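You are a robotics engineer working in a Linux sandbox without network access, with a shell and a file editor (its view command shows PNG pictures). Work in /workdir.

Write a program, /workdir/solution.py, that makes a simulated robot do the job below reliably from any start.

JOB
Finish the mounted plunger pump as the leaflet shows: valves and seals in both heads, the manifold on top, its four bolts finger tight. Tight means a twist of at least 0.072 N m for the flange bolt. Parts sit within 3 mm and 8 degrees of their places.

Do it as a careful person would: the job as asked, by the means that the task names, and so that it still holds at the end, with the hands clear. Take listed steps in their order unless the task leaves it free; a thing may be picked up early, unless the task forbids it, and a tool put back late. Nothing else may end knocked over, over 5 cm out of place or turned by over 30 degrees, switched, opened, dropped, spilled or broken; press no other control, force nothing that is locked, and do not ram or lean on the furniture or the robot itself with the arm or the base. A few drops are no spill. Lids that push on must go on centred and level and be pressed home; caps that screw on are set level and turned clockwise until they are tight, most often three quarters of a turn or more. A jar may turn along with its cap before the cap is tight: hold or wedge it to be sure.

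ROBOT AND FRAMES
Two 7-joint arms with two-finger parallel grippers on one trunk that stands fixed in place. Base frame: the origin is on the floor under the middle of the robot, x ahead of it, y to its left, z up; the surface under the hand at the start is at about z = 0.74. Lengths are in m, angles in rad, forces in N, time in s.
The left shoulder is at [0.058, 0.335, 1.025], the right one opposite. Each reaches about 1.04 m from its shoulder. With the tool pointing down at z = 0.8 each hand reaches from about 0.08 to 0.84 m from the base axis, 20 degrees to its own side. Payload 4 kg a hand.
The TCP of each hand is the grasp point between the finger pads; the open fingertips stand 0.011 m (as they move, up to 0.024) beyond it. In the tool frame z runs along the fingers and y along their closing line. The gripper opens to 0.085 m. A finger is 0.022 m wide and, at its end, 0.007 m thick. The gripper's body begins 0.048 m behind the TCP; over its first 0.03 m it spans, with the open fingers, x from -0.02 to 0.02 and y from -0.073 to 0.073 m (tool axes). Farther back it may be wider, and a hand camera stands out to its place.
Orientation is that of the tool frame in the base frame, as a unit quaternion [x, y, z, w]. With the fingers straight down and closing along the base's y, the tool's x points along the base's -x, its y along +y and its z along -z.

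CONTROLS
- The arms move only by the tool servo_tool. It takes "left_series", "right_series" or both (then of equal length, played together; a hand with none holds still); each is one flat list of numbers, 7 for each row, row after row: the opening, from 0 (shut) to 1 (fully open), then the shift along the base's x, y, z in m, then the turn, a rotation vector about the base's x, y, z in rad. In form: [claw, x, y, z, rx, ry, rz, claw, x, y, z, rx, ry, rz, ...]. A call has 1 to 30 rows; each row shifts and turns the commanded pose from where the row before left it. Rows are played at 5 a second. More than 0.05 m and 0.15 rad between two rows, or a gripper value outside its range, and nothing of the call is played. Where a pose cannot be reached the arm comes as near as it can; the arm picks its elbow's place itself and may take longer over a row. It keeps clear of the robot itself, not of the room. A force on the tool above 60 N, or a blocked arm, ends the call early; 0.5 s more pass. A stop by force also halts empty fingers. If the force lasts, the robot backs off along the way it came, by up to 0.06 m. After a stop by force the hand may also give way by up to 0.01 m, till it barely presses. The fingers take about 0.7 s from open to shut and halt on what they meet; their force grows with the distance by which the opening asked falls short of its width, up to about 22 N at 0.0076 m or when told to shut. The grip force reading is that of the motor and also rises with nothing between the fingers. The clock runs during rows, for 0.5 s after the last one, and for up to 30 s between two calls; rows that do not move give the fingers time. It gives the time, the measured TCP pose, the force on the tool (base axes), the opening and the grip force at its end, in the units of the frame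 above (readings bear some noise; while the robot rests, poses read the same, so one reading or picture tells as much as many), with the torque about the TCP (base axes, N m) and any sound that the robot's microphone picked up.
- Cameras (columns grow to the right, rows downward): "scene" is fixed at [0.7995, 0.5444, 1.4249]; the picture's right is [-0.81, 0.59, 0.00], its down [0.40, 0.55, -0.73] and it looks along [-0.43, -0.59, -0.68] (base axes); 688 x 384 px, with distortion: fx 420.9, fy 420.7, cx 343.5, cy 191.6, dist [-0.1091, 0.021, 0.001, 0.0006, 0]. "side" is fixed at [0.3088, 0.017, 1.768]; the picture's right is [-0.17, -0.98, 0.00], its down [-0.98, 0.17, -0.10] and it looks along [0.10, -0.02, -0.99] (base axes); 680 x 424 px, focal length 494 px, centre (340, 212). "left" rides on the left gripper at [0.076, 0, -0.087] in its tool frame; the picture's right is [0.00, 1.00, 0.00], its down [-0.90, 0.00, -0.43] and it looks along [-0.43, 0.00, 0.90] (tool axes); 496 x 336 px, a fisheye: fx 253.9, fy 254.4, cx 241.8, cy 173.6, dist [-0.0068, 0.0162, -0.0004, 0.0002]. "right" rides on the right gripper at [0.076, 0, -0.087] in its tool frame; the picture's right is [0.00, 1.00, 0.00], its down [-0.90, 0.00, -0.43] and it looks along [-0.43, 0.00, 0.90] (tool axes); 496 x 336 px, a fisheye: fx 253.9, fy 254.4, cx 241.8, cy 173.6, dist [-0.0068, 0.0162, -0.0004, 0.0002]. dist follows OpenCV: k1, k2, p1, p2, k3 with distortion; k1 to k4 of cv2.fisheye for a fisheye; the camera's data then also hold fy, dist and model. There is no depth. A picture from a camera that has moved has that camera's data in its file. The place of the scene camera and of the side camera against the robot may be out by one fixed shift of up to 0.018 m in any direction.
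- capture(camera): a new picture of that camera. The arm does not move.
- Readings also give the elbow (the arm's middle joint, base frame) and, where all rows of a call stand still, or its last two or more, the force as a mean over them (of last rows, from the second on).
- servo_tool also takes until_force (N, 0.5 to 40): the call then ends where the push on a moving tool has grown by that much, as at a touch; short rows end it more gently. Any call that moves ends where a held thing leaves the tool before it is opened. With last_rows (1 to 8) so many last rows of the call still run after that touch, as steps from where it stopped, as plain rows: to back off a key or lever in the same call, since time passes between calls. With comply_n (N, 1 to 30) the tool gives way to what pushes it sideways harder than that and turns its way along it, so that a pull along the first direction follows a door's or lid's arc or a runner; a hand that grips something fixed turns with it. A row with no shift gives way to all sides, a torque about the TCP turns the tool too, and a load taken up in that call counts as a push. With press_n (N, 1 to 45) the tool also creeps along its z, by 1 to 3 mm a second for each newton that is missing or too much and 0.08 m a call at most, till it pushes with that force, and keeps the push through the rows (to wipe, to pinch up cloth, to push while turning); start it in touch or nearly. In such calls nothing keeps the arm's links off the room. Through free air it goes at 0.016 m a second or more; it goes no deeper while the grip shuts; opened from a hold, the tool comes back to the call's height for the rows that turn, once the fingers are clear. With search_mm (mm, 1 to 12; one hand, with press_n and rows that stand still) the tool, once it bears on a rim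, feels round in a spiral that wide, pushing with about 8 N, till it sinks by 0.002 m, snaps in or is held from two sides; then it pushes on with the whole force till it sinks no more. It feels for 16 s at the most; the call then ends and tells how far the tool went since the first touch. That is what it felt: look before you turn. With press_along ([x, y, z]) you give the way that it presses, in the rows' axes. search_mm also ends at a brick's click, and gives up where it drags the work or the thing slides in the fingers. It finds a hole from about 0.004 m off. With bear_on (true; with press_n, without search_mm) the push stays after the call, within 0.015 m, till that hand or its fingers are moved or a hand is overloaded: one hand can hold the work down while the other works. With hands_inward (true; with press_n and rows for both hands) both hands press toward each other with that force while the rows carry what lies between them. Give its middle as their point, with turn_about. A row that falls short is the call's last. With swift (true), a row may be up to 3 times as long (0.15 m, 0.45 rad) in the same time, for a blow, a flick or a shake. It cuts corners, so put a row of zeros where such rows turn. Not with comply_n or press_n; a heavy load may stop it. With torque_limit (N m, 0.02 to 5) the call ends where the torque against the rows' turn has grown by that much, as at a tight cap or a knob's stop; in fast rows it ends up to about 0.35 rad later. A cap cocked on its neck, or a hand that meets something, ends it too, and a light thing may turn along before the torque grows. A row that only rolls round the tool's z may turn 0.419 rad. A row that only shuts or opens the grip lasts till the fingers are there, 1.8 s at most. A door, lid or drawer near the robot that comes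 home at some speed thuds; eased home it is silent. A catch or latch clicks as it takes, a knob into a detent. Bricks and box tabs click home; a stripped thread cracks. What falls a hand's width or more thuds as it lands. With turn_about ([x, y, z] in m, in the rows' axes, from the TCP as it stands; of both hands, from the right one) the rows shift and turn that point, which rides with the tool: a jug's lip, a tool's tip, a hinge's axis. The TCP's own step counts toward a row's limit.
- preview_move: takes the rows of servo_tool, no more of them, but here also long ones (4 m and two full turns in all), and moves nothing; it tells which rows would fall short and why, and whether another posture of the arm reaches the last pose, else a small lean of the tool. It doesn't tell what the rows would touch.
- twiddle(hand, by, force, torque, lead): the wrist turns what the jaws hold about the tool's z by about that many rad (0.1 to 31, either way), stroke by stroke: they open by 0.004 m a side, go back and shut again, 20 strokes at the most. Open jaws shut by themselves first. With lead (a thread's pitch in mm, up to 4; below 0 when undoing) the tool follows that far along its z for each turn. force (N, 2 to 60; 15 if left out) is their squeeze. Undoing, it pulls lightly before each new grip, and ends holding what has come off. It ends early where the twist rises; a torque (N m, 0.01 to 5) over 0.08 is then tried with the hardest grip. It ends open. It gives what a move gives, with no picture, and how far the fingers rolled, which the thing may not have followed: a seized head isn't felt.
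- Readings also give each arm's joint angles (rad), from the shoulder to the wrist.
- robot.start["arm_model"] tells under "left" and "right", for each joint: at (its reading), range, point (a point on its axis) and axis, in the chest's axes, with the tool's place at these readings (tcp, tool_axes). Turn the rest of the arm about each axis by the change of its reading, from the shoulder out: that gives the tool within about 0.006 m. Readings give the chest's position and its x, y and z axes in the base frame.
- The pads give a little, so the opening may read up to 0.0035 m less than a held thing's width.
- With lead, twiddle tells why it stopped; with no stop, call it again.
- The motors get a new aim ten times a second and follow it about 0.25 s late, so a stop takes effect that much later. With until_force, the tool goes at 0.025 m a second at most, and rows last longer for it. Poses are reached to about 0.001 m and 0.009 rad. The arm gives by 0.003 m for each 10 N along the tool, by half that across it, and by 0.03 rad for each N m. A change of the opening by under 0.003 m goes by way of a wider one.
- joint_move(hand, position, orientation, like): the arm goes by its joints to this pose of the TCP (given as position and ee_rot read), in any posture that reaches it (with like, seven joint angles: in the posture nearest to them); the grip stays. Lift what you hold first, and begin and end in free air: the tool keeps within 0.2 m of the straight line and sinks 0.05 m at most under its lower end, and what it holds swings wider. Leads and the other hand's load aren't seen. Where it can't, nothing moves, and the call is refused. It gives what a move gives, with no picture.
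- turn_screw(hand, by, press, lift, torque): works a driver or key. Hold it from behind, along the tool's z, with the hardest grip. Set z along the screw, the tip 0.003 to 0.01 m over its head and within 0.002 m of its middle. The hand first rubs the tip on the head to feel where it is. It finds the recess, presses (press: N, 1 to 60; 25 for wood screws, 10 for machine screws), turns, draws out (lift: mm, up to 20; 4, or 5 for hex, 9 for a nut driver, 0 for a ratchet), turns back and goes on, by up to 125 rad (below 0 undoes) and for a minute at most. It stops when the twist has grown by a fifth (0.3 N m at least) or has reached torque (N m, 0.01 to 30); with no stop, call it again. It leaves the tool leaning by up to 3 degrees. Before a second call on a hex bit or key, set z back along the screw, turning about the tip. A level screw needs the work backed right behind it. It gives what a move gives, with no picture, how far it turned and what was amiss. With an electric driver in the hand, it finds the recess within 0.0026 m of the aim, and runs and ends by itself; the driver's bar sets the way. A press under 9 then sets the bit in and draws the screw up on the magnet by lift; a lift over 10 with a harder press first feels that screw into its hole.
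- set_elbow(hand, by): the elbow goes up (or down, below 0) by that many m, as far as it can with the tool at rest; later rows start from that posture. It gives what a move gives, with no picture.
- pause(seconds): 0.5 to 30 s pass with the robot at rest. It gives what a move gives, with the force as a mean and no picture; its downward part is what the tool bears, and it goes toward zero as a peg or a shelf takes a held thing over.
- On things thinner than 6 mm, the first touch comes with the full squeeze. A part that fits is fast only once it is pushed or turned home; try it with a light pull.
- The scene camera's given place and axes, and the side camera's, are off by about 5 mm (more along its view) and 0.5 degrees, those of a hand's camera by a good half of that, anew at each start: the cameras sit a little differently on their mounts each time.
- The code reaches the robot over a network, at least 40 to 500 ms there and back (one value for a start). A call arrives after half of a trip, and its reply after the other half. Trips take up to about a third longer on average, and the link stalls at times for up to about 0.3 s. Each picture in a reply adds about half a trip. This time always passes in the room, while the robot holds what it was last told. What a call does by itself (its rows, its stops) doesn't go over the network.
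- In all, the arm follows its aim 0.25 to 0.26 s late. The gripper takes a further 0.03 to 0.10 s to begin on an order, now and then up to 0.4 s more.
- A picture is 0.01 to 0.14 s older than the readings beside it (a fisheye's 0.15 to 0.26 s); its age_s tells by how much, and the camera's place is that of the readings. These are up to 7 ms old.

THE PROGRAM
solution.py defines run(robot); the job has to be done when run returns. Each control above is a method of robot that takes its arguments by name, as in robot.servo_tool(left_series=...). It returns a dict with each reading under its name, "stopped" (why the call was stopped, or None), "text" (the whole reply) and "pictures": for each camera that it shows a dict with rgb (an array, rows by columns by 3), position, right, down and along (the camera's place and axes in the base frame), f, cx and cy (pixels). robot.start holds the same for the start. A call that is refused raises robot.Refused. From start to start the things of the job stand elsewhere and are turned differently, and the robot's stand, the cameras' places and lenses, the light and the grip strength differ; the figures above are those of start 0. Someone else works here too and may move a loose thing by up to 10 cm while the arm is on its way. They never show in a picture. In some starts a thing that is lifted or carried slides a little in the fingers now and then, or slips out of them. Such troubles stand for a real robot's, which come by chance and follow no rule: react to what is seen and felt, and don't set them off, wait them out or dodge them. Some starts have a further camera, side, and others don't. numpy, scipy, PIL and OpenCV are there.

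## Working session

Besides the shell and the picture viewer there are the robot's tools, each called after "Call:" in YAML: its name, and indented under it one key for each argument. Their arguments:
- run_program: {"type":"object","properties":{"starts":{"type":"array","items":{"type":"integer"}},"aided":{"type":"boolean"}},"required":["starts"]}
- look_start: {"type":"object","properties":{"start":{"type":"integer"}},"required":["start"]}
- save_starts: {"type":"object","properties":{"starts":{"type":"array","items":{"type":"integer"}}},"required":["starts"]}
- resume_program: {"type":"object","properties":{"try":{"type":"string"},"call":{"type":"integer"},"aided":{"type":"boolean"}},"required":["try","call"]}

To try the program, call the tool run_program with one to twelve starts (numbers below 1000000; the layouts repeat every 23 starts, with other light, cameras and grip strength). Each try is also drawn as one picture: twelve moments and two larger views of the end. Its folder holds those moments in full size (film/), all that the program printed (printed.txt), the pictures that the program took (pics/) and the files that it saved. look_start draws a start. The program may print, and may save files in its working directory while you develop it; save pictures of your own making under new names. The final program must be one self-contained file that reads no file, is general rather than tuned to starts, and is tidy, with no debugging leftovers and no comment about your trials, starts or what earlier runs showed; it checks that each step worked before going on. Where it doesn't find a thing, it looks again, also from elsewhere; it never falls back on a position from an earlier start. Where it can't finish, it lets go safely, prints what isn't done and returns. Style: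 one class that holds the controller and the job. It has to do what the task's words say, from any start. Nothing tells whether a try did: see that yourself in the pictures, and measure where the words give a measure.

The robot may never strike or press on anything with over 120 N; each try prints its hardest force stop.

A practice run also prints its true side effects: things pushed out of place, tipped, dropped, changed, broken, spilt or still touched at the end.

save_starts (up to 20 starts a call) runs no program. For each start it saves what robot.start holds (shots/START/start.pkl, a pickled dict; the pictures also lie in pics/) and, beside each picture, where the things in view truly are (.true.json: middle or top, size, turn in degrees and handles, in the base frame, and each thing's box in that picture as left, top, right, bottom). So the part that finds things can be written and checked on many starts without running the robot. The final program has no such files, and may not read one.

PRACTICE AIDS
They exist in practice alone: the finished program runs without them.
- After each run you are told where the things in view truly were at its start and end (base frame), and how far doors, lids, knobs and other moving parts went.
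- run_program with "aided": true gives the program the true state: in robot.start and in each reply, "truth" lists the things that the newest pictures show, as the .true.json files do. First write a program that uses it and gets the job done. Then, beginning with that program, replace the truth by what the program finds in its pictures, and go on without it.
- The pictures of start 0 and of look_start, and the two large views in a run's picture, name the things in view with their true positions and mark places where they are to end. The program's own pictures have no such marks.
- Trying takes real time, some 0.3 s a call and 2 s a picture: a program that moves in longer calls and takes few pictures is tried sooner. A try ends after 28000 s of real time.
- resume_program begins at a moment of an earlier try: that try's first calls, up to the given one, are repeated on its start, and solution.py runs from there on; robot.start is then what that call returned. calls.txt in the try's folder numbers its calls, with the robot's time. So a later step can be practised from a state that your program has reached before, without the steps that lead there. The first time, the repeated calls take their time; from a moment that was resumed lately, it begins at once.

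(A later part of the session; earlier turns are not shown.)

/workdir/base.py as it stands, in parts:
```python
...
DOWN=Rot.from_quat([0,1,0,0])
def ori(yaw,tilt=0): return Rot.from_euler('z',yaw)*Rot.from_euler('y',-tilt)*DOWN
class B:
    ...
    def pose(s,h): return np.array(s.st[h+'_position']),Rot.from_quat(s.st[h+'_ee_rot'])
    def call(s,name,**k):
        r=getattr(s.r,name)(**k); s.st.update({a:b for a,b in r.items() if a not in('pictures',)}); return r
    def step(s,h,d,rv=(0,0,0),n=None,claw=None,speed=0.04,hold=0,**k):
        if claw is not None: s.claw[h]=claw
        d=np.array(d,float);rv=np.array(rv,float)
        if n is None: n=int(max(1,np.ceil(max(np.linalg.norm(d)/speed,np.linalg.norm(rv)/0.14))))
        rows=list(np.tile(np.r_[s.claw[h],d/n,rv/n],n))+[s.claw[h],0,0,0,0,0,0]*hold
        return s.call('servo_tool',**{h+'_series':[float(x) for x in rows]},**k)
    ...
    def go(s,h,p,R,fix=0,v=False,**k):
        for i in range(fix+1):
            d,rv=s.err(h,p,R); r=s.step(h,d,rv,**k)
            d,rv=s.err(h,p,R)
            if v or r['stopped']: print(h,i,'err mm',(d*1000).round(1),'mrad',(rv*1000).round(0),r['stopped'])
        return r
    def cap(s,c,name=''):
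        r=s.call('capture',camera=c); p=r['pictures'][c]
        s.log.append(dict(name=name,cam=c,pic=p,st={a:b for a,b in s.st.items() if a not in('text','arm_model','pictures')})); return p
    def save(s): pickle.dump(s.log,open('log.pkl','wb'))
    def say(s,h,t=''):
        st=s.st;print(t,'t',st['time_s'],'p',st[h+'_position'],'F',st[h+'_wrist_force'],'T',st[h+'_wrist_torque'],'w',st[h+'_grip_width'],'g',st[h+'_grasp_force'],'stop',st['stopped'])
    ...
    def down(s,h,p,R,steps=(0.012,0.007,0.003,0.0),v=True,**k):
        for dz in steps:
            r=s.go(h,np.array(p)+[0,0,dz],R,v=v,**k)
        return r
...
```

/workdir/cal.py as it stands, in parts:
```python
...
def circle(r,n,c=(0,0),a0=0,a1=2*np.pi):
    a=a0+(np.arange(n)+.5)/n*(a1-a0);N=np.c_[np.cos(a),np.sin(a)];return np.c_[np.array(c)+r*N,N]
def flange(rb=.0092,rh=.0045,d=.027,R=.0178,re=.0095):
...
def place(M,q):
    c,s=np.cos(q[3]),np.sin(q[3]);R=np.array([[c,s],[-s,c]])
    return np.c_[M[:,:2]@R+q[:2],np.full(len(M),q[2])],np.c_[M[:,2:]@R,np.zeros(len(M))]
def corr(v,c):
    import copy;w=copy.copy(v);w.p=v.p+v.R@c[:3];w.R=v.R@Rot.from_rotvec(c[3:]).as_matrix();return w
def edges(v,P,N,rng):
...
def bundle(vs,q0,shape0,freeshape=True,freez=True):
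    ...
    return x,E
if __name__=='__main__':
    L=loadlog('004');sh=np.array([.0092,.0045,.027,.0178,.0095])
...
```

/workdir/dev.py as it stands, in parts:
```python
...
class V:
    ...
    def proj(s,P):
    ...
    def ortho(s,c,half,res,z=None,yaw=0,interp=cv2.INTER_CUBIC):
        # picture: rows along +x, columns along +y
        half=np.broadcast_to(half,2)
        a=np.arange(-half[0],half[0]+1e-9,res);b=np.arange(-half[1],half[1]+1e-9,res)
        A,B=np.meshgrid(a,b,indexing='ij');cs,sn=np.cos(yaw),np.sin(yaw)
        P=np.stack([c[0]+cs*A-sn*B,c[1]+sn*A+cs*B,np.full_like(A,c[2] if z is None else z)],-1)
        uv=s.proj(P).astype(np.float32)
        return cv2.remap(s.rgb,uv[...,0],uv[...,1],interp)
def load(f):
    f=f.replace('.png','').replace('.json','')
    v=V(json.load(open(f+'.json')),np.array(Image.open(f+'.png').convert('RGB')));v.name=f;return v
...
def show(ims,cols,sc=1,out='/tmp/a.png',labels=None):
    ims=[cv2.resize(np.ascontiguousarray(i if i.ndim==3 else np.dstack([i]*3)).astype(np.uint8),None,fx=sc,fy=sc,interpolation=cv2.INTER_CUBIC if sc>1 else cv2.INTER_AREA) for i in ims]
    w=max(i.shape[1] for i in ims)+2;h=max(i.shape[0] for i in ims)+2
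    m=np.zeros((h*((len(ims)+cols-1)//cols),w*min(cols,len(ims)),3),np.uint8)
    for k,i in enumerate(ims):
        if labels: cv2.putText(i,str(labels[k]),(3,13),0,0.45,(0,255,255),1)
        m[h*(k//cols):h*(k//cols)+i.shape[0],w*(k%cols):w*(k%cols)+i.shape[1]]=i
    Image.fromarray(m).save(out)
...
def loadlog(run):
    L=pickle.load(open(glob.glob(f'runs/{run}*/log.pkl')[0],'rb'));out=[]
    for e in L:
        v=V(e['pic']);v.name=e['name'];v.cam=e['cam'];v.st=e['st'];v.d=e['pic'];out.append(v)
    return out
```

Call:
run_program:
  starts: [0]
  aided: true

```text
start 0: the program ran to its end; ended at 108 s after 84 calls; force stops 0; side effects: none; picture: runs/005_start0/film.png
truly, at the start (base frame, m): blue suction valve middle [0.551, 0.252, 0.75], turned 137.0 degrees; white delivery valve middle [0.609, 0.136, 0.75], turned -57.0 degrees; black port seal middle [0.47, 0.291, 0.753], turned -95.0 degrees; blue suction valve middle [0.306, 0.046, 0.75], turned -126.0 degrees; white delivery valve middle [0.354, 0.091, 0.75], turned 103.0 degrees; black port seal middle [0.474, 0.337, 0.753], turned -95.0 degrees; delivery manifold middle [0.335, -0.169, 0.764], turned -95.0 degrees; flange bolt middle [0.527, -0.221, 0.761], turned 31.0 degrees; flange bolt middle [0.634, -0.093, 0.761], turned 6.0 degrees; flange bolt middle [0.655, -0.04, 0.761], turned 166.0 degrees; flange bolt middle [0.49, -0.155, 0.761], turned -121.0 degrees; drilled bolt block middle [0.455, -0.25, 0.754], turned -90.0 degrees; red valve dish middle [0.432, 0.317, 0.746], turned -95.0 degrees; pump leaflet middle [0.81, -0.043, 0.873], turned -91.0 degrees
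truly, at the end (base frame, m): blue suction valve middle [0.525, 0.171, 0.803], turned 69.0 degrees; white delivery valve middle [0.609, 0.136, 0.75], turned -57.0 degrees; black port seal middle [0.525, 0.171, 0.823], turned -96.0 degrees; blue suction valve middle [0.306, 0.046, 0.75], turned -126.0 degrees; white delivery valve middle [0.525, 0.171, 0.822], turned 102.0 degrees; black port seal middle [0.474, 0.336, 0.753], turned -95.0 degrees; delivery manifold middle [0.335, -0.169, 0.764], turned -95.0 degrees; flange bolt middle [0.527, -0.221, 0.761], turned 31.0 degrees; flange bolt middle [0.634, -0.093, 0.761], turned 6.0 degrees; flange bolt middle [0.655, -0.04, 0.761], turned 166.0 degrees; flange bolt middle [0.49, -0.155, 0.761], turned -121.0 degrees; red valve dish middle [0.432, 0.317, 0.746], turned -95.0 degrees; drilled bolt block middle [0.455, -0.25, 0.754], turned -90.0 degrees; pump leaflet middle [0.81, -0.043, 0.873], turned -91.0 degrees
e now lies on the row's line, as far along as the tool got
     truth white delivery valve [0.609, 0.136, 0.75] yaw -57.0 tilt 0 [0.74, 0.759]
     truth white delivery valve [0.525, 0.171, 0.823] yaw 102.0 tilt 1 [0.813, 0.832]
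open t 80.8 p [0.525, 0.1699, 0.8477] F [0.0, -0.2, -0.6] T [-0.07, -0.04, 0.01] w 0.0256 g 0.1 stop None
   | 
     truth white delivery valve [0.609, 0.136, 0.75] yaw -57.0 tilt 0 [0.74, 0.759]
     truth white delivery valve [0.525, 0.171, 0.822] yaw 102.0 tilt 0 [0.813, 0.832]
left 0 err mm [-0.3 -1.  -0.1] mrad [-6. -2.  6.] None
left 0 err mm [ 0.1 -0.2 -0.3] mrad [ 6.  2. -4.] None
left 0 err mm [-0.6 -0.1  0.8] mrad [-8.  0. -4.] None
left 0 err mm [ 0.4  0.8 -0.1] mrad [6. 2. 6.] None
grip t 92.2 p [0.4696, 0.2903, 0.7752] F [-0.4, 0.2, 0.1] T [0.0, 0.0, 0.03] w 0.0247 g 21.8 stop None
     truth black port seal [0.47, 0.29, 0.755] yaw -96.0 tilt 3 [0.752, 0.758]
     truth black port seal [0.474, 0.336, 0.753] yaw -95.0 tilt 0 [0.751, 0.756]
lift t 93.8 p [0.4693, 0.2909, 0.8862] F [0.3, 1.6, -0.4] T [0.01, 0.03, -0.04] w 0.0247 g 21.3 stop None
     truth black port seal [0.47, 0.291, 0.866] yaw -96.0 tilt 3 [0.863, 0.869]
     truth black port seal [0.474, 0.336, 0.753] yaw -95.0 tilt 0 [0.751, 0.756]
left 0 err mm [-0.5  0.9  0.3] mrad [ 4.  0. -6.] None
left 0 err mm [ 0.1 -1.   0.4] mrad [ 4. -2.  4.] None
left 0 err mm [0.  0.8 0.2] mrad [-4.  4. -6.] None
left 0 err mm [-0.1 -0.8 -0. ] mrad [-2. -8.  4.] None
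     truth black port seal [0.525, 0.171, 0.831] yaw -96.0 tilt 3 [0.828, 0.835]
     truth black port seal [0.474, 0.336, 0.753] yaw -95.0 tilt 0 [0.751, 0.756]
in t 102.8 p [0.5253, 0.1707, 0.8447] F [-0.5, 0.3, 0.2] T [0.03, 0.0, 0.01] w 0.0247 g 22.0 stop stopped in row 9 (left hand): the force on the tool changed by as much as was asked; the commanded pose now lies on the row's line, as far along as the tool got
   | stopped in row 9 (left hand): the force on the tool changed by as much as was asked; the commanded pose now lies on the row's line, as far along as the tool got
     truth black port seal [0.526, 0.171, 0.825] yaw -96.0 tilt 3 [0.821, 0.828]
     truth black port seal [0.474, 0.336, 0.753] yaw -95.0 tilt 0 [0.751, 0.756]
open t 104.8 p [0.5254, 0.1707, 0.8447] F [-0.4, 0.3, -0.9] T [0.04, -0.02, -0.01] w 0.0329 g 0.1 stop None
   | 
     truth black port seal [0.525, 0.171, 0.823] yaw -96.0 tilt 0 [0.821, 0.826]
     truth black port seal [0.474, 0.336, 0.753] yaw -95.0 tilt 0 [0.751, 0.756]
```

```bash
cd /workdir; cut -c1-150 runs/005_start0/printed.txt | head -62 | grep -v "0.609, 0.136\|0.306, 0.046"; python3 - <<'E'
from dev import *
L=loadlog('005')
show([v.rgb[60:336,130:370] for v in L],6,1.25,labels=[v.name for v in L])
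E
```

```text
table shut t 9.1 p [0.6201, 0.3005, 0.7639] F [0.3, -0.3, 0.5] T [0.01, 0.0, 0.01] w 0.0 g 17.6 stop stopped in row 13 (left hand): the force on the t
   | stopped in row 13 (left hand): the force on the tool changed by as much as was asked; the commanded pose now lies on the row's line, as far along
table .2 t 15.1 p [0.62, 0.3, 0.7643] F [-0.2, -0.2, 0.5] T [0.02, -0.01, -0.01] w 0.0168 g 0.1 stop stopped in row 12 (left hand): the force on the t
table .45 t 20.9 p [0.6201, 0.3, 0.7627] F [-0.3, 0.5, -0.2] T [0.03, -0.05, 0.02] w 0.0379 g 0.0 stop stopped in row 13 (left hand): the force on the
flange shut t 28.1 p [0.5398, 0.1709, 0.8449] F [-0.7, 0.4, 0.9] T [0.0, -0.03, -0.03] w 0.0 g 17.8 stop stopped in row 4 (left hand): the force on th
left 0 err mm [-0.7  0.   1. ] mrad [0. 0. 2.] None
left 0 err mm [ 0.4 -0.7 -0.9] mrad [0. 0. 2.] None
left 0 err mm [0.6 0.2 0.1] mrad [ 1.  3. -5.] None
left 0 err mm [0.4 0.4 0.7] mrad [1. 3. 3.] None
grip t 40.0 p [0.5507, 0.2515, 0.7763] F [0.3, -0.2, 1.1] T [0.01, 0.0, 0.06] w 0.0151 g 21.8 stop None
     truth blue suction valve [0.551, 0.252, 0.75] yaw 137.0 tilt 1 [0.74, 0.76]
lift t 42.5 p [0.552, 0.2509, 0.8855] F [0.2, 0.3, -0.7] T [0.02, -0.02, 0.02] w 0.0151 g 21.9 stop None
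     truth blue suction valve [0.552, 0.252, 0.859] yaw 137.0 tilt 1 [0.849, 0.869]
left 0 err mm [-0.4 -0.3 -0.8] mrad [-4.  0.  4.] None
left 0 err mm [ 0.9 -0.5  0.1] mrad [10.  2.  4.] None
left 0 err mm [-0.3  0.3 -0.3] mrad [-4.  0.  4.] None
left 0 err mm [ 0.5 -0.6  0.7] mrad [-4.  0. -6.] None
     truth blue suction valve [0.525, 0.171, 0.825] yaw 69.0 tilt 1 [0.815, 0.835]
in t 52.2 p [0.5243, 0.1708, 0.8454] F [0.4, 0.7, 0.9] T [0.01, -0.02, 0.03] w 0.0151 g 21.8 stop stopped in row 8 (left hand): the force on the tool 
   | stopped in row 8 (left hand): the force on the tool changed by as much as was asked; the commanded pose now lies on the row's line, as far along 
     truth blue suction valve [0.525, 0.171, 0.819] yaw 69.0 tilt 1 [0.809, 0.829]
open t 54.1 p [0.5243, 0.1707, 0.8454] F [-0.3, -0.3, 0.0] T [0.02, 0.02, 0.01] w 0.0235 g 0.1 stop None
   | 
     truth blue suction valve [0.525, 0.171, 0.803] yaw 69.0 tilt 0 [0.793, 0.813]
left 0 err mm [-0.3  0.8 -0.4] mrad [ 0. -2. -2.] None
left 0 err mm [ 0.8 -0.1  0.1] mrad [ 0. -4. -2.] None
left 0 err mm [-0.1 -0.3 -0.4] mrad [-2.  6.  6.] None
left 0 err mm [-0.6  0.   0. ] mrad [-2.  4. -4.] None
grip t 66.3 p [0.3546, 0.091, 0.7747] F [-0.4, 0.7, 1.0] T [0.01, 0.03, -0.05] w 0.0168 g 22.3 stop None
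     truth white delivery valve [0.354, 0.091, 0.75] yaw 103.0 tilt 0 [0.74, 0.759]
lift t 68.8 p [0.3549, 0.0913, 0.8843] F [0.3, 0.1, -0.4] T [0.0, 0.02, 0.01] w 0.0168 g 22.0 stop None
     truth white delivery valve [0.353, 0.091, 0.86] yaw 103.0 tilt 0 [0.85, 0.869]
left 0 err mm [-0.1 -1.5  1.5] mrad [-4.  0.  6.] None
left 0 err mm [ 0.2  0.  -0.2] mrad [ 4. -8. -4.] None
left 0 err mm [-0.1  0.1 -0.9] mrad [ 2.  8. -4.] None
left 0 err mm [-0.7 -0.3 -0.4] mrad [-6.  2.  6.] None
     truth white delivery valve [0.525, 0.171, 0.827] yaw 102.0 tilt 1 [0.817, 0.836]
in t 78.8 p [0.5256, 0.1707, 0.8477] F [1.3, 2.2, 0.5] T [0.03, -0.04, -0.01] w 0.0168 g 21.9 stop stopped in row 7 (left hand): the force on the tool
   | stopped in row 7 (left hand): the force on the tool changed by as much as was asked; the commanded pose now lies on the row's line, as far along 
     truth white delivery valve [0.525, 0.171, 0.823] yaw 102.0 tilt 1 [0.813, 0.832]
open t 80.8 p [0.525, 0.1699, 0.8477] F [0.0, -0.2, -0.6] T [-0.07, -0.04, 0.01] w 0.0256 g 0.1 stop None
   | 
     truth white delivery valve [0.525, 0.171, 0.822] yaw 102.0 tilt 0 [0.813, 0.832]
left 0 err mm [-0.3 -1.  -0.1] mrad [-6. -2.  6.] None
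left 0 err mm [ 0.1 -0.2 -0.3] mrad [ 6.  2. -4.] None
left 0 err mm [-0.6 -0.1  0.8] mrad [-8.  0. -4.] None
left 0 err mm [ 0.4  0.8 -0.1] mrad [6. 2. 6.] None
grip t 92.2 p [0.4696, 0.2903, 0.7752] F [-0.4, 0.2, 0.1] T [0.0, 0.0, 0.03] w 0.0247 g 21.8 stop None
     truth black port seal [0.47, 0.29, 0.755] yaw -96.0 tilt 3 [0.752, 0.758]
     truth black port seal [0.474, 0.336, 0.753] yaw -95.0 tilt 0 [0.751, 0.756]
lift t 93.8 p [0.4693, 0.2909, 0.8862] F [0.3, 1.6, -0.4] T [0.01, 0.03, -0.04] w 0.0247 g 21.3 stop None
     truth black port seal [0.47, 0.291, 0.866] yaw -96.0 tilt 3 [0.863, 0.869]
```

View /tmp/a.png

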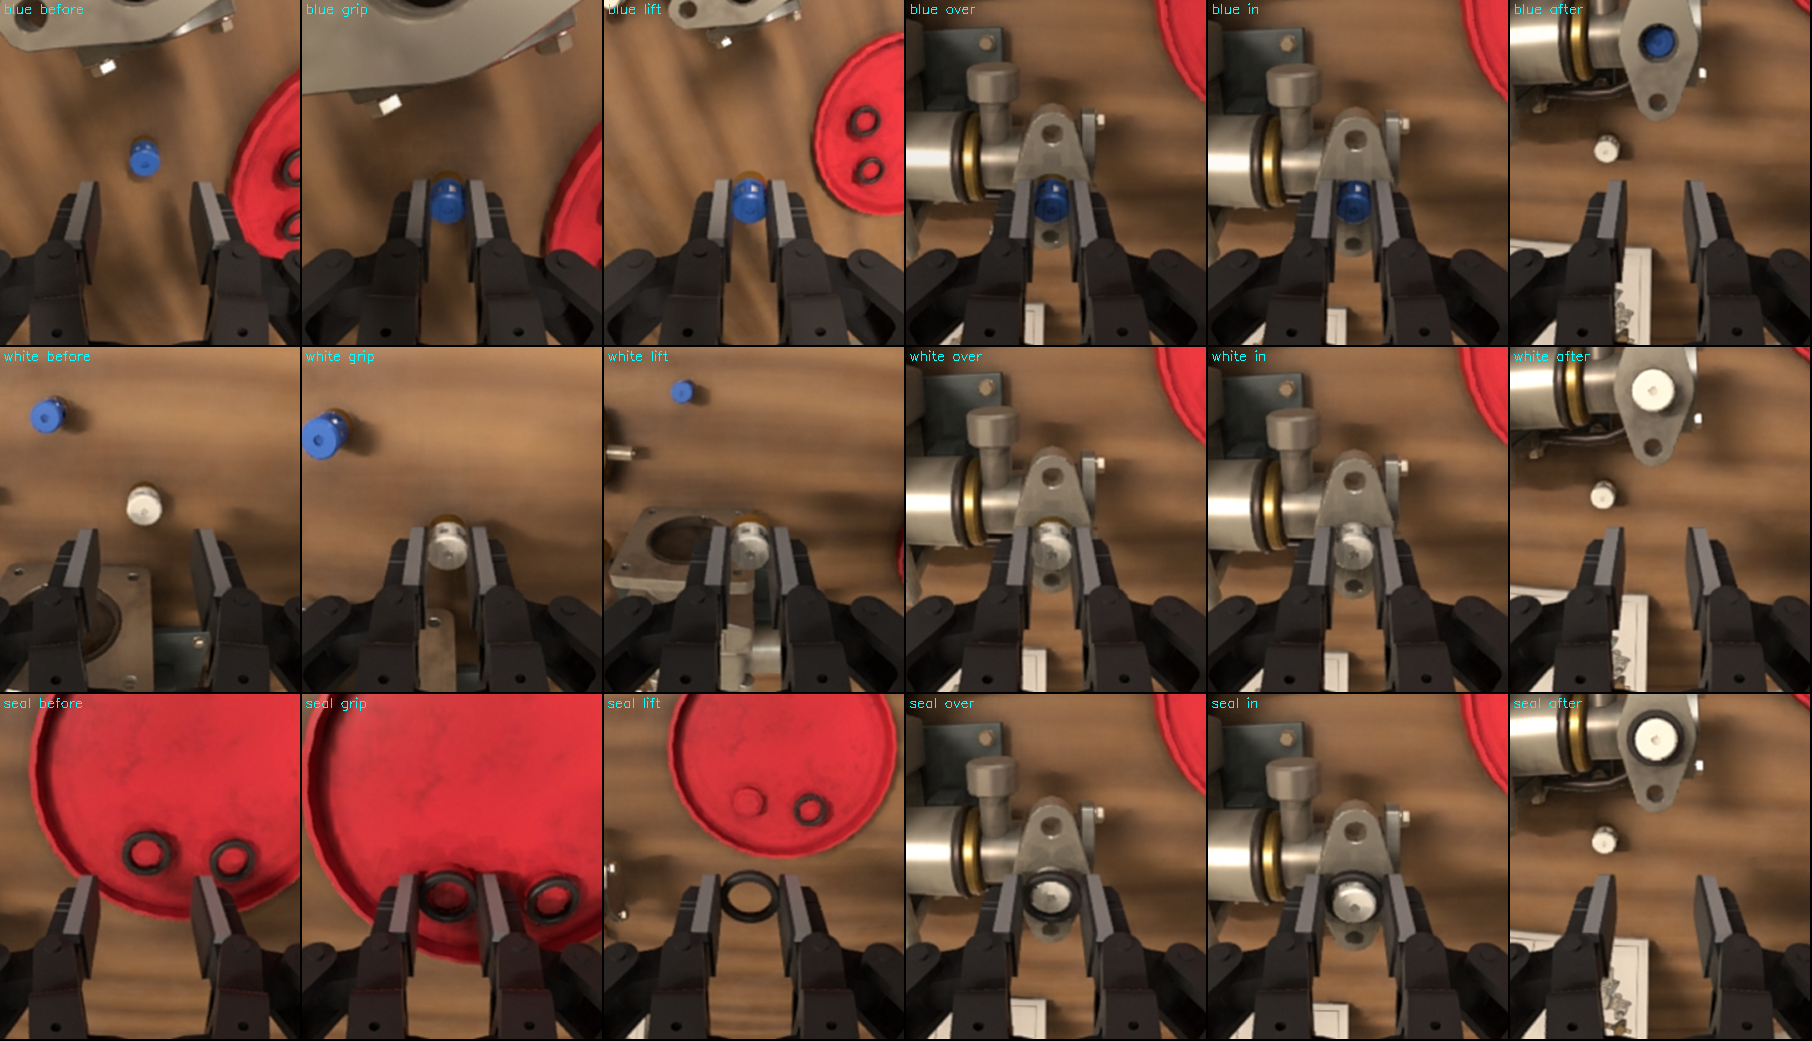

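```bash
cd /workdir; python3 - <<'E'
from cal import *
L=loadlog('004');sh=np.array([.0088,.00435,.027,.0174,.0092])
x,E=bundle([L[i] for i in(0,1,2,3,4,5,6,7,11)],[0.5253,-0.0715,0.821,0],sh,freez=False)
x2,E=bundle([L[i] for i in(20,21,22,23,24)],[0.5248,0.1705,0.821,0],sh,freeshape=False,freez=False)
np.save('/tmp/cal.npy',np.array([x,x2]))
W=[corr(v,(x if v.cam=='right' else x2)[4:10]) for v in L]
ims=[]
yaw=np.radians(-5)
for i in(15,16,18,19):
    o=W[i].ortho([0.335,-0.169,0.762],(0.045,0.19),0.00025,yaw=yaw).copy()
    for k in range(-18,19): cv2.line(o,(760+k*40,0),(760+k*40,12 if k%5 else 360),(0,255,0),1)
    cv2.line(o,(0,180),(1520,180),(0,255,0),1)
    ims.append(o)
show(ims,1,1)
E
```

```text
q [ 0.52532 -0.07152  0.821    0.00117] cal mm [-1.08  0.87 -6.98] mrad [-1.1 -4.6 -3.8] shape [ 8.83  4.36 27.18 17.49  9.21]
  med res [np.float64(0.21), np.float64(0.19), np.float64(0.22), np.float64(0.22), np.float64(0.24), np.float64(0.18), np.float64(0.17), np.float64(0.14), np.float64(0.2)]
q [ 0.52494  0.17068  0.821   -0.00618] cal mm [-1.45 -1.16 -0.03] mrad [ 1.5 -5.9 -1.7] shape [ 8.8   4.35 27.   17.4   9.2 ]
  med res [np.float64(0.23), np.float64(0.2), np.float64(0.24), np.float64(0.27), np.float64(0.29)]
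```

View /tmp/a.png

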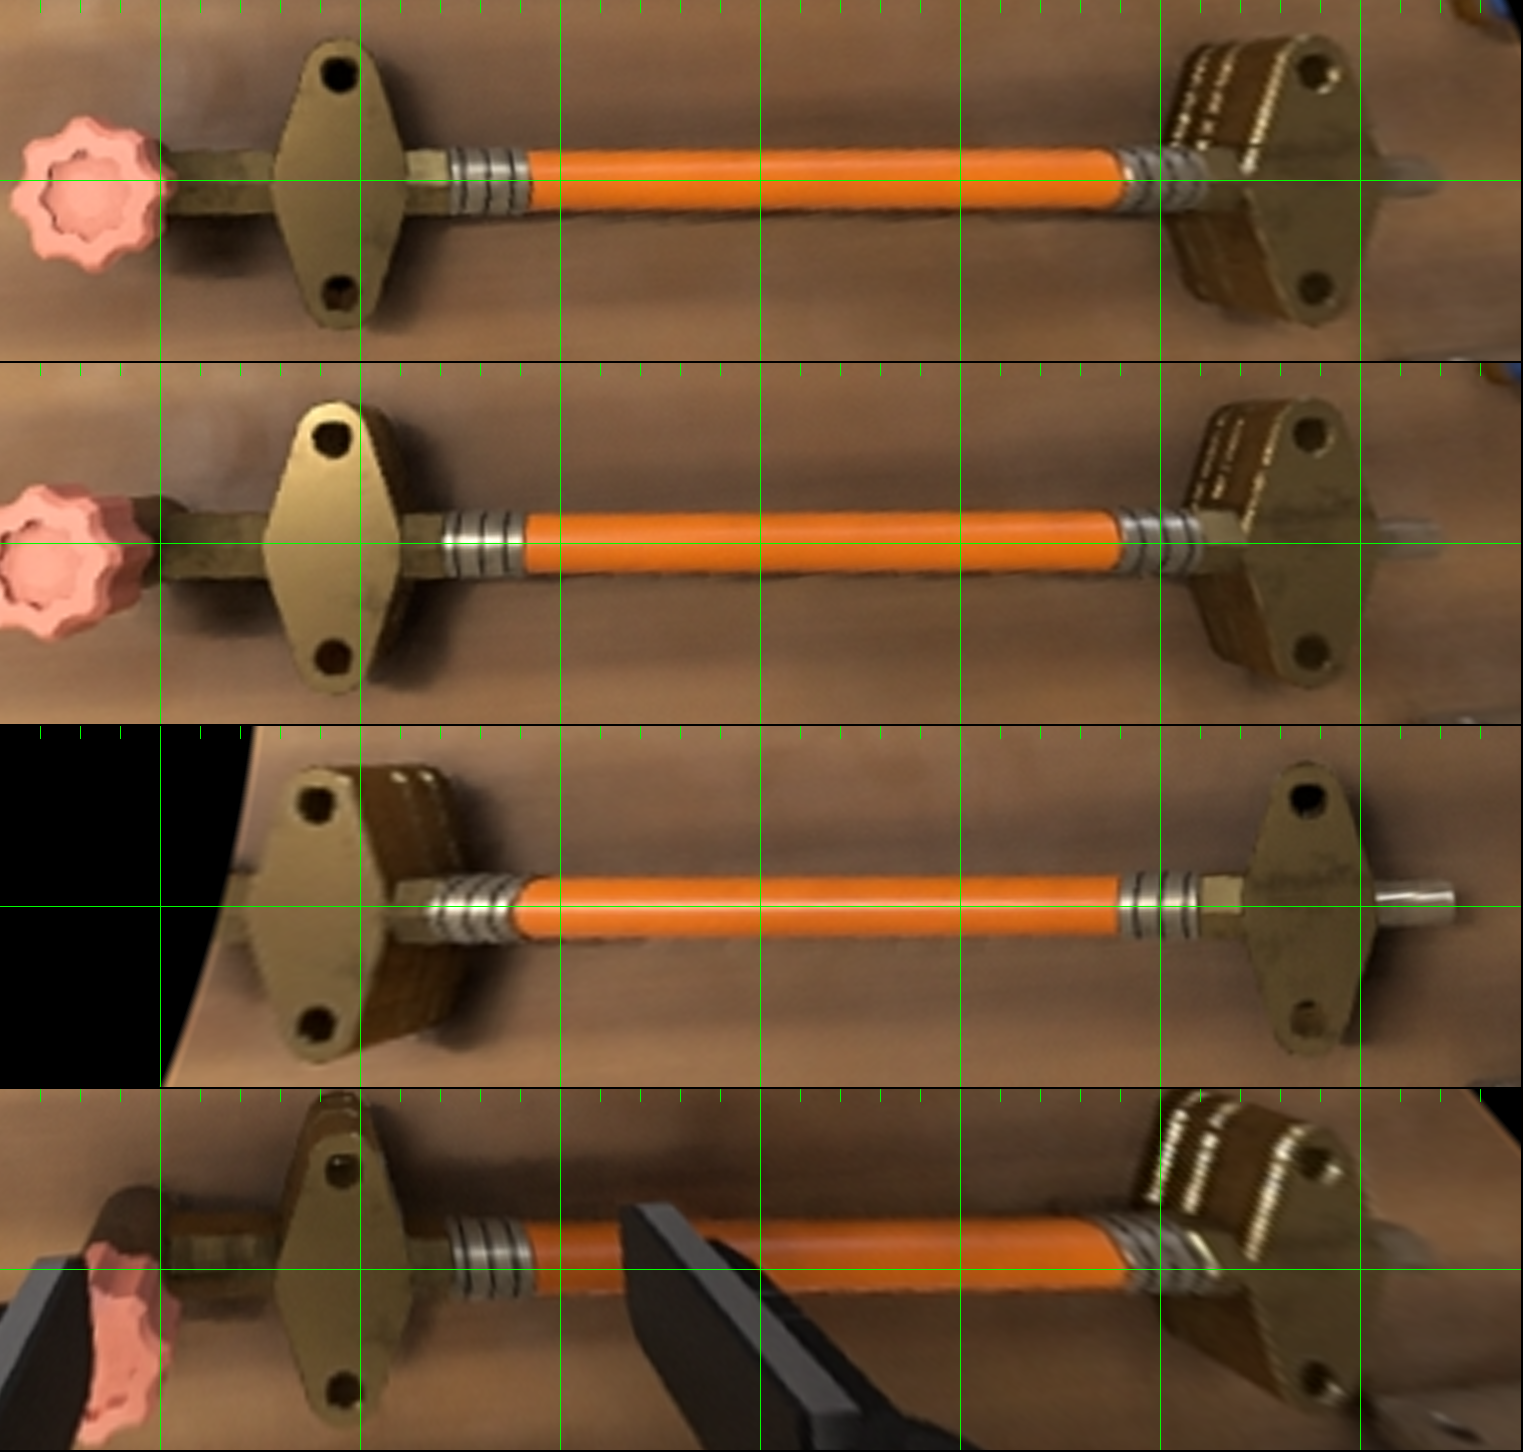

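```bash
cd /workdir; cat > fit2.py <<'E'
from cal import *
def fit(vs,model,x0,free,rngs=(6,6,4,3,2,1.5,1.5)):
    x=np.array(x0,float);free=np.array(free,bool)
    for rng in rngs:
        P,N=place(model(*x[4:]),x[:4])
        E=[edges(v,P,N,rng) for v in vs]
        def res(y,cat=True):
            z=x.copy();z[free]=y;P,N=place(model(*z[4:]),z[:4])
            r=[((v.proj(P)-e)*n).sum(1)*w for v,(e,n,w) in zip(vs,E)]
            return np.concatenate(r+[(y-np.array(x0)[free])/.02]) if cat else r
        x[free]=least_squares(res,x[free],loss='cauchy',f_scale=rng/5,x_scale=1e-3).x
    print((x*1000).round(2),[float(np.median(abs(a)).round(2)) for a in res(x[free],False)])
    return x
def manif(L,rh,d,R,re):
    M,ids=flange(.005,rh,d,R,re);M=M[ids>0]
    return np.vstack([M+[0,L,0,0],M-[0,L,0,0]])
def hexa(a):
    out=[]
    for k in range(6):
        n=np.array([np.cos(k*np.pi/3),np.sin(k*np.pi/3)]);t=np.array([-n[1],n[0]])
        for s in np.linspace(-.42,.42,6): out.append(np.r_[a*n+s*a*t,n])
    return np.array(out)
if __name__=='__main__':
    L=loadlog('004');x,x2=np.load('/tmp/cal.npy')
    W=[corr(v,(x if v.cam=='right' else x2)[4:10]) for v in L]
    fit([W[i] for i in(15,16,17,18)],manif,[0.3363,-0.154,0.766,np.radians(-5.3),.121,.0045,.027,.0165,.0085],[1]*9)
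    fit([W[i] for i in(12,13,14,0,1)],hexa,[0.527,-0.221,0.782,np.radians(31+30),.0065],[1]*5,(4,3,2,1.5))
    fit([W[i] for i in(12,13,14,0,1)],hexa,[0.490,-0.155,0.782,np.radians(-121+30),.0065],[1]*5,(4,3,2,1.5))
    fit([W[i] for i in(28,29)],lambda r:circle(r,40),[0.354,0.091,0.759,0,.008],[1,1,0,0,1],(4,3,2,1.5))
    fit([W[i] for i in(28,29)],lambda r:circle(r,40),[0.306,0.046,0.760,0,.007],[1,1,0,0,1],(4,3,2,1.5))
    fit([W[i] for i in(26,)],lambda r,q:np.vstack([circle(r,40),circle(q,40)]),[0.470,0.291,0.7555,0,.0125,.009],[1,1,0,0,1,1],(4,3,2,1.5))
E
python3 fit2.py
```

```text
[ 336.91 -153.81  764.34  -83.99  121.15    4.35   26.94   18.21    4.39] [0.39, 0.36, 0.25, 0.44]
[ 527.43 -221.7   784.28 1065.29    5.99] [0.49, 0.22, 0.31, 0.3, 0.35]
[  490.35  -155.96   783.79 -1589.2      6.17] [0.42, 0.25, 0.35, 0.16, 0.14]
[353.69  90.32 759.     0.     8.76] [0.44, 0.25]
[306.17  45.42 760.     0.     7.34] [0.28, 0.19]
[470.16 290.18 755.5    0.    12.26   9.2 ] [0.18]
```

```bash
cd /workdir; tail -1 runs/005_start0/calls.txt; cat > t.py <<'E'
def run(robot):
    b=B(robot)
    HR=np.array([0.5253,-0.0715,0.821]);HL=np.array([0.5249,0.1706,0.821])
    h='left'
    # positioning test
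    b.go(h,[0.45,0.2,0.9],DOWN)
    def seq(tag,d,k,**kw):
        p0,_=b.pose(h);cmd=p0.copy();out=[]
        for i in range(k):
            b.step(h,d,**kw);cmd+=d;out.append(((b.pose(h)[0]-cmd)*1000).round(1).tolist())
        print(tag,out)
    seq('zero',np.zeros(3),3)
    seq('x.2',np.array([.0002,0,0]),8)
    seq('-x.2',np.array([-.0002,0,0]),8)
    seq('y.5',np.array([0,.0005,0]),6)
    seq('z2',np.array([0,0,-.002]),8)
    seq('z2 hold',np.array([0,0,-.002]),4,hold=4)
    seq('z10',np.array([0,0,.01]),5)
    for name,P,zt in(('blue',[0.3062,0.0454],0.760),('white',[0.609,0.136],0.759),('seal',[0.474,0.3362],0.756)):
        R=ori(0) if name!='white' else ori(0.5)
        b.go(h,P+[0.90],R,claw=0.42)
        b.go(h,P+[0.81],R)
        b.down(h,P+[zt+0.024-(0.008 if name!='seal' else 0.0065)],R,steps=(.005,0),v=False)
        b.step(h,[0,0,0],claw=0);b.say(h,'grip')
        b.step(h,[0,0,0.12])
        R=ori(0)
        b.go(h,HR+[0,0,0.08],R)
        b.down(h,HR+[0,0,0.024+0.014],R,steps=(.005,0),v=False)
        r=b.step(h,[0,0,-0.016],n=16,until_force=2);b.say(h,'in')
        r=b.step(h,[0,0,0],claw=b.st[h+'_grip_width']/0.085+0.1,hold=2)
        b.step(h,[0,0,0.05]);b.cap(h,name+' after');b.show(name)
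    b.go(h,[0.45,0.42,1.0],DOWN)
    h='right'
    yaw=-0.084;M=np.array([0.3369,-0.1538,0.758]);ax=np.array([-np.sin(yaw),np.cos(yaw),0])
    R=ori(yaw-np.pi/2)
    G=M-0.012*ax
    b.go(h,G+[0,0,0.15],R,claw=0.5);b.cap(h,'man above')
    b.go(h,G+[0,0,0.06],R);b.cap(h,'man above')
    b.down(h,[G[0],G[1],0.768],R,steps=(.005,0))
    b.call('pause',seconds=2);b.say(h,'empty')
    b.step(h,[0,0,0],claw=0);b.say(h,'grip');b.cap(h,'man grip');b.show('manif')
    b.step(h,[0,0,0.01],n=3);b.call('pause',seconds=2);b.say(h,'lifted');b.cap(h,'man lift');b.show('manif')
    b.step(h,[0,0,0.11]);b.cap(h,'man lift');b.show('manif')
    C=(HR+HL)/2+[0,-0.012,0];R=ori(0.0016-np.pi/2)
    b.go(h,C+[0,0,0.07],R);b.down(h,C+[0,0,0.028+0.016],R,steps=(.005,0));b.cap(h,'man over');b.show('manif')
    r=b.step(h,[0,0,-0.02],n=20,until_force=3);b.say(h,'in');b.cap(h,'man in');b.show('manif')
    b.save()
E
cat base.py t.py > solution.py
```

```text
84 108.0 s capture
```

Call:
resume_program:
  try: "005_start0"
  call: 84
  aided: true

```text
start 0: the program ran to its end; ended at 240 s after 103 calls; force stops 1, the hardest at 64 N; side effects: manifold is still touched; picture: runs/006_start0/film.png
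truly, at the start (base frame, m): blue suction valve middle [0.551, 0.252, 0.75], turned 137.0 degrees; white delivery valve middle [0.609, 0.136, 0.75], turned -57.0 degrees; black port seal middle [0.47, 0.291, 0.753], turned -95.0 degrees; blue suction valve middle [0.306, 0.046, 0.75], turned -126.0 degrees; white delivery valve middle [0.354, 0.091, 0.75], turned 103.0 degrees; black port seal middle [0.474, 0.337, 0.753], turned -95.0 degrees; delivery manifold middle [0.335, -0.169, 0.764], turned -95.0 degrees; flange bolt middle [0.527, -0.221, 0.761], turned 31.0 degrees; flange bolt middle [0.634, -0.093, 0.761], turned 6.0 degrees; flange bolt middle [0.655, -0.04, 0.761], turned 166.0 degrees; flange bolt middle [0.49, -0.155, 0.761], turned -121.0 degrees; drilled bolt block middle [0.455, -0.25, 0.754], turned -90.0 degrees; red valve dish middle [0.432, 0.317, 0.746], turned -95.0 degrees; pump leaflet middle [0.81, -0.043, 0.873], turned -91.0 degrees
truly, at the end (base frame, m): blue suction valve middle [0.525, 0.172, 0.803], turned 63.0 degrees; white delivery valve middle [0.525, -0.071, 0.822], turned -94.0 degrees; black port seal middle [0.47, 0.289, 0.753], turned -95.0 degrees; blue suction valve middle [0.525, -0.071, 0.803], turned -122.0 degrees; white delivery valve middle [0.525, 0.17, 0.823], turned 99.0 degrees; black port seal middle [0.525, -0.071, 0.828], turned -101.0 degrees; delivery manifold middle [0.525, 0.034, 0.852], turned -90.0 degrees; flange bolt middle [0.527, -0.221, 0.761], turned 31.0 degrees; flange bolt middle [0.634, -0.093, 0.761], turned 6.0 degrees; flange bolt middle [0.655, -0.04, 0.761], turned 166.0 degrees; flange bolt middle [0.49, -0.155, 0.761], turned -121.0 degrees; red valve dish middle [0.433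, 0.316, 0.746], turned -95.0 degrees; pump leaflet middle [0.81, -0.043, 0.873], turned -91.0 degrees; drilled bolt block middle [0.455, -0.25, 0.754], turned -90.0 degrees
 row's line, as far along as the tool got
     truth blue suction valve [0.525, 0.172, 0.803] yaw 63.0 tilt 0 [0.793, 0.813]
     truth blue suction valve [0.525, -0.071, 0.803] yaw -122.0 tilt 0 [0.793, 0.813]
grip t 177.9 p [0.609, 0.1356, 0.7752] F [0.5, 0.6, 1.1] T [-0.02, -0.02, 0.01] w 0.0165 g 21.5 stop None
in t 185.5 p [0.5248, -0.0717, 0.8547] F [-0.4, 1.2, 0.3] T [0.07, -0.01, 0.02] w 0.0165 g 22.1 stop stopped in row 7 (left hand): the force on the tool changed by as much as was asked; the commanded pose now lies on the row's line, as far along as the tool got
     truth white delivery valve [0.525, -0.071, 0.822] yaw -94.0 tilt 0 [0.813, 0.832]
     truth white delivery valve [0.525, 0.17, 0.823] yaw 99.0 tilt 9 [0.813, 0.834]
grip t 196.3 p [0.4744, 0.3367, 0.774] F [0.4, -0.2, 0.6] T [0.01, 0.05, -0.02] w 0.0248 g 21.9 stop None
in t 205.4 p [0.5253, -0.0715, 0.8537] F [0.0, 0.5, -0.1] T [0.0, 0.01, 0.02] w 0.0248 g 21.9 stop stopped in row 9 (left hand): the force on the tool changed by as much as was asked; the commanded pose now lies on the row's line, as far along as the tool got
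     truth black port seal [0.47, 0.289, 0.753] yaw -95.0 tilt 0 [0.751, 0.756]
     truth black port seal [0.525, -0.071, 0.829] yaw -100.0 tilt 15 [0.822, 0.836]
right 0 err mm [ 1.1 -0.3 -0.4] mrad [-3. -3. -1.] None
right 0 err mm [-0.1 -0.8 -0.9] mrad [ 2.  4. -1.] None
empty t 222.6 p [0.3359, -0.1652, 0.7689] F [-0.4, -0.5, -0.7] T [-0.01, -0.03, 0.03] w 0.0429 g 0.1 stop None
grip t 223.9 p [0.3357, -0.1652, 0.7679] F [-1.4, -0.8, 1.0] T [0.09, 0.03, 0.04] w 0.0145 g 21.8 stop None
     truth delivery manifold [0.336, -0.169, 0.764] yaw -95.0 tilt 0 [0.74, 0.788]
lifted t 228.5 p [0.3364, -0.1657, 0.778] F [0.2, 0.4, -4.8] T [0.13, 0.0, -0.01] w 0.0145 g 21.9 stop None
     truth delivery manifold [0.336, -0.17, 0.774] yaw -95.0 tilt 0 [0.749, 0.798]
     truth delivery manifold [0.336, -0.17, 0.885] yaw -95.0 tilt 0 [0.86, 0.91]
right 0 err mm [ 0.  -0.3  2.5] mrad [0. 0. 0.] None
right 0 err mm [ 0.  -0.3 -1.1] mrad [0. 0. 0.] None
     truth delivery manifold [0.525, 0.034, 0.862] yaw -90.0 tilt 0 [0.837, 0.887]
in t 239.9 p [0.5251, 0.0376, 0.8559] F [-0.3, 0.1, -3.2] T [0.05, 0.0, 0.01] w 0.0145 g 22.1 stop stopped in row 12 (right hand): the force on the tool changed by as much as was asked; the commanded pose now lies on the row's line, as far along as the tool got
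     truth delivery manifold [0.525, 0.034, 0.852] yaw -90.0 tilt 0 [0.827, 0.877]
```

```bash
cd /workdir; cut -c1-260 runs/006_start0/printed.txt | head -12; head -5 runs/006_start0/calls.txt; ls runs/006_start0/film; python3 - <<'E'
from dev import *
L=loadlog('006')
show([v.rgb for v in L],3,1,labels=[v.name for v in L])
E
```

```text
zero [[0.0, -0.1, -0.1], [0.0, -0.1, -0.1], [0.0, -0.1, -0.1]]
x.2 [[-0.2, 0.0, 0.0], [0.1, -0.7, 1.2], [-0.1, -0.7, 1.1], [-0.3, -0.7, 1.1], [-0.5, -0.7, 1.1], [-0.7, -0.7, 1.1], [-0.1, -1.3, 1.2], [-0.3, -1.3, 1.2]]
-x.2 [[0.2, 0.0, 0.0], [0.4, 0.0, 0.0], [0.6, 0.0, 0.0], [0.2, 0.9, 0.2], [0.4, 0.8, 0.3], [0.6, 0.8, 0.2], [-0.1, -0.3, 0.0], [0.2, -0.2, 0.1]]
y.5 [[-0.1, 1.1, -0.1], [0.0, 0.5, 0.0], [0.0, 0.0, -0.1], [-0.5, 0.8, -0.2], [-0.4, 0.2, -0.1], [-0.5, -0.3, -0.2]]
z2 [[0.0, 0.0, -0.1], [0.1, -0.1, 0.0], [0.0, 0.2, -0.1], [0.2, -0.1, 0.7], [0.3, 0.1, 0.3], [0.3, 0.0, 0.1], [0.0, 0.6, -0.1], [0.2, 0.7, -0.5]]
z2 hold [[0.1, -0.4, 1.1], [0.2, -0.2, 1.1], [-0.5, 0.3, 0.8], [-0.5, 0.4, 0.8]]
z10 [[0.3, -0.4, 0.0], [1.3, 0.1, -0.5], [0.8, 0.0, 0.2], [0.7, 0.4, 0.7], [0.5, 0.2, 0.5]]
grip t 157.0 p [0.3062, 0.0455, 0.7763] F [-0.3, -0.2, 0.6] T [0.0, 0.02, 0.01] w 0.015 g 21.7 stop None
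in t 166.4 p [0.5255, -0.0712, 0.8474] F [0.6, 0.3, 0.1] T [0.04, -0.01, 0.01] w 0.015 g 21.8 stop stopped in row 14 (left hand): the force on the tool changed by as much as was asked; the commanded pose now lies on the row's line, as far along as the tool got
     truth blue suction valve [0.525, 0.172, 0.803] yaw 63.0 tilt 0 [0.793, 0.813]
     truth blue suction valve [0.525, -0.071, 0.803] yaw -122.0 tilt 0 [0.793, 0.813]
grip t 177.9 p [0.609, 0.1356, 0.7752] F [0.5, 0.6, 1.1] T [-0.02, -0.02, 0.01] w 0.0165 g 21.5 stop None
1 2.1 s servo_tool
2 4.6 s servo_tool
3 5.8 s servo_tool
4 9.0 s servo_tool
5 10.4 s servo_tool
00_0s.png
01_17s.png
02_33s.png
03_50s.png
04_67s.png
05_85s.png
06_101s.png
07_121s.png
08_144s.png
09_170s.png
10_202s.png
11_240s.png
```

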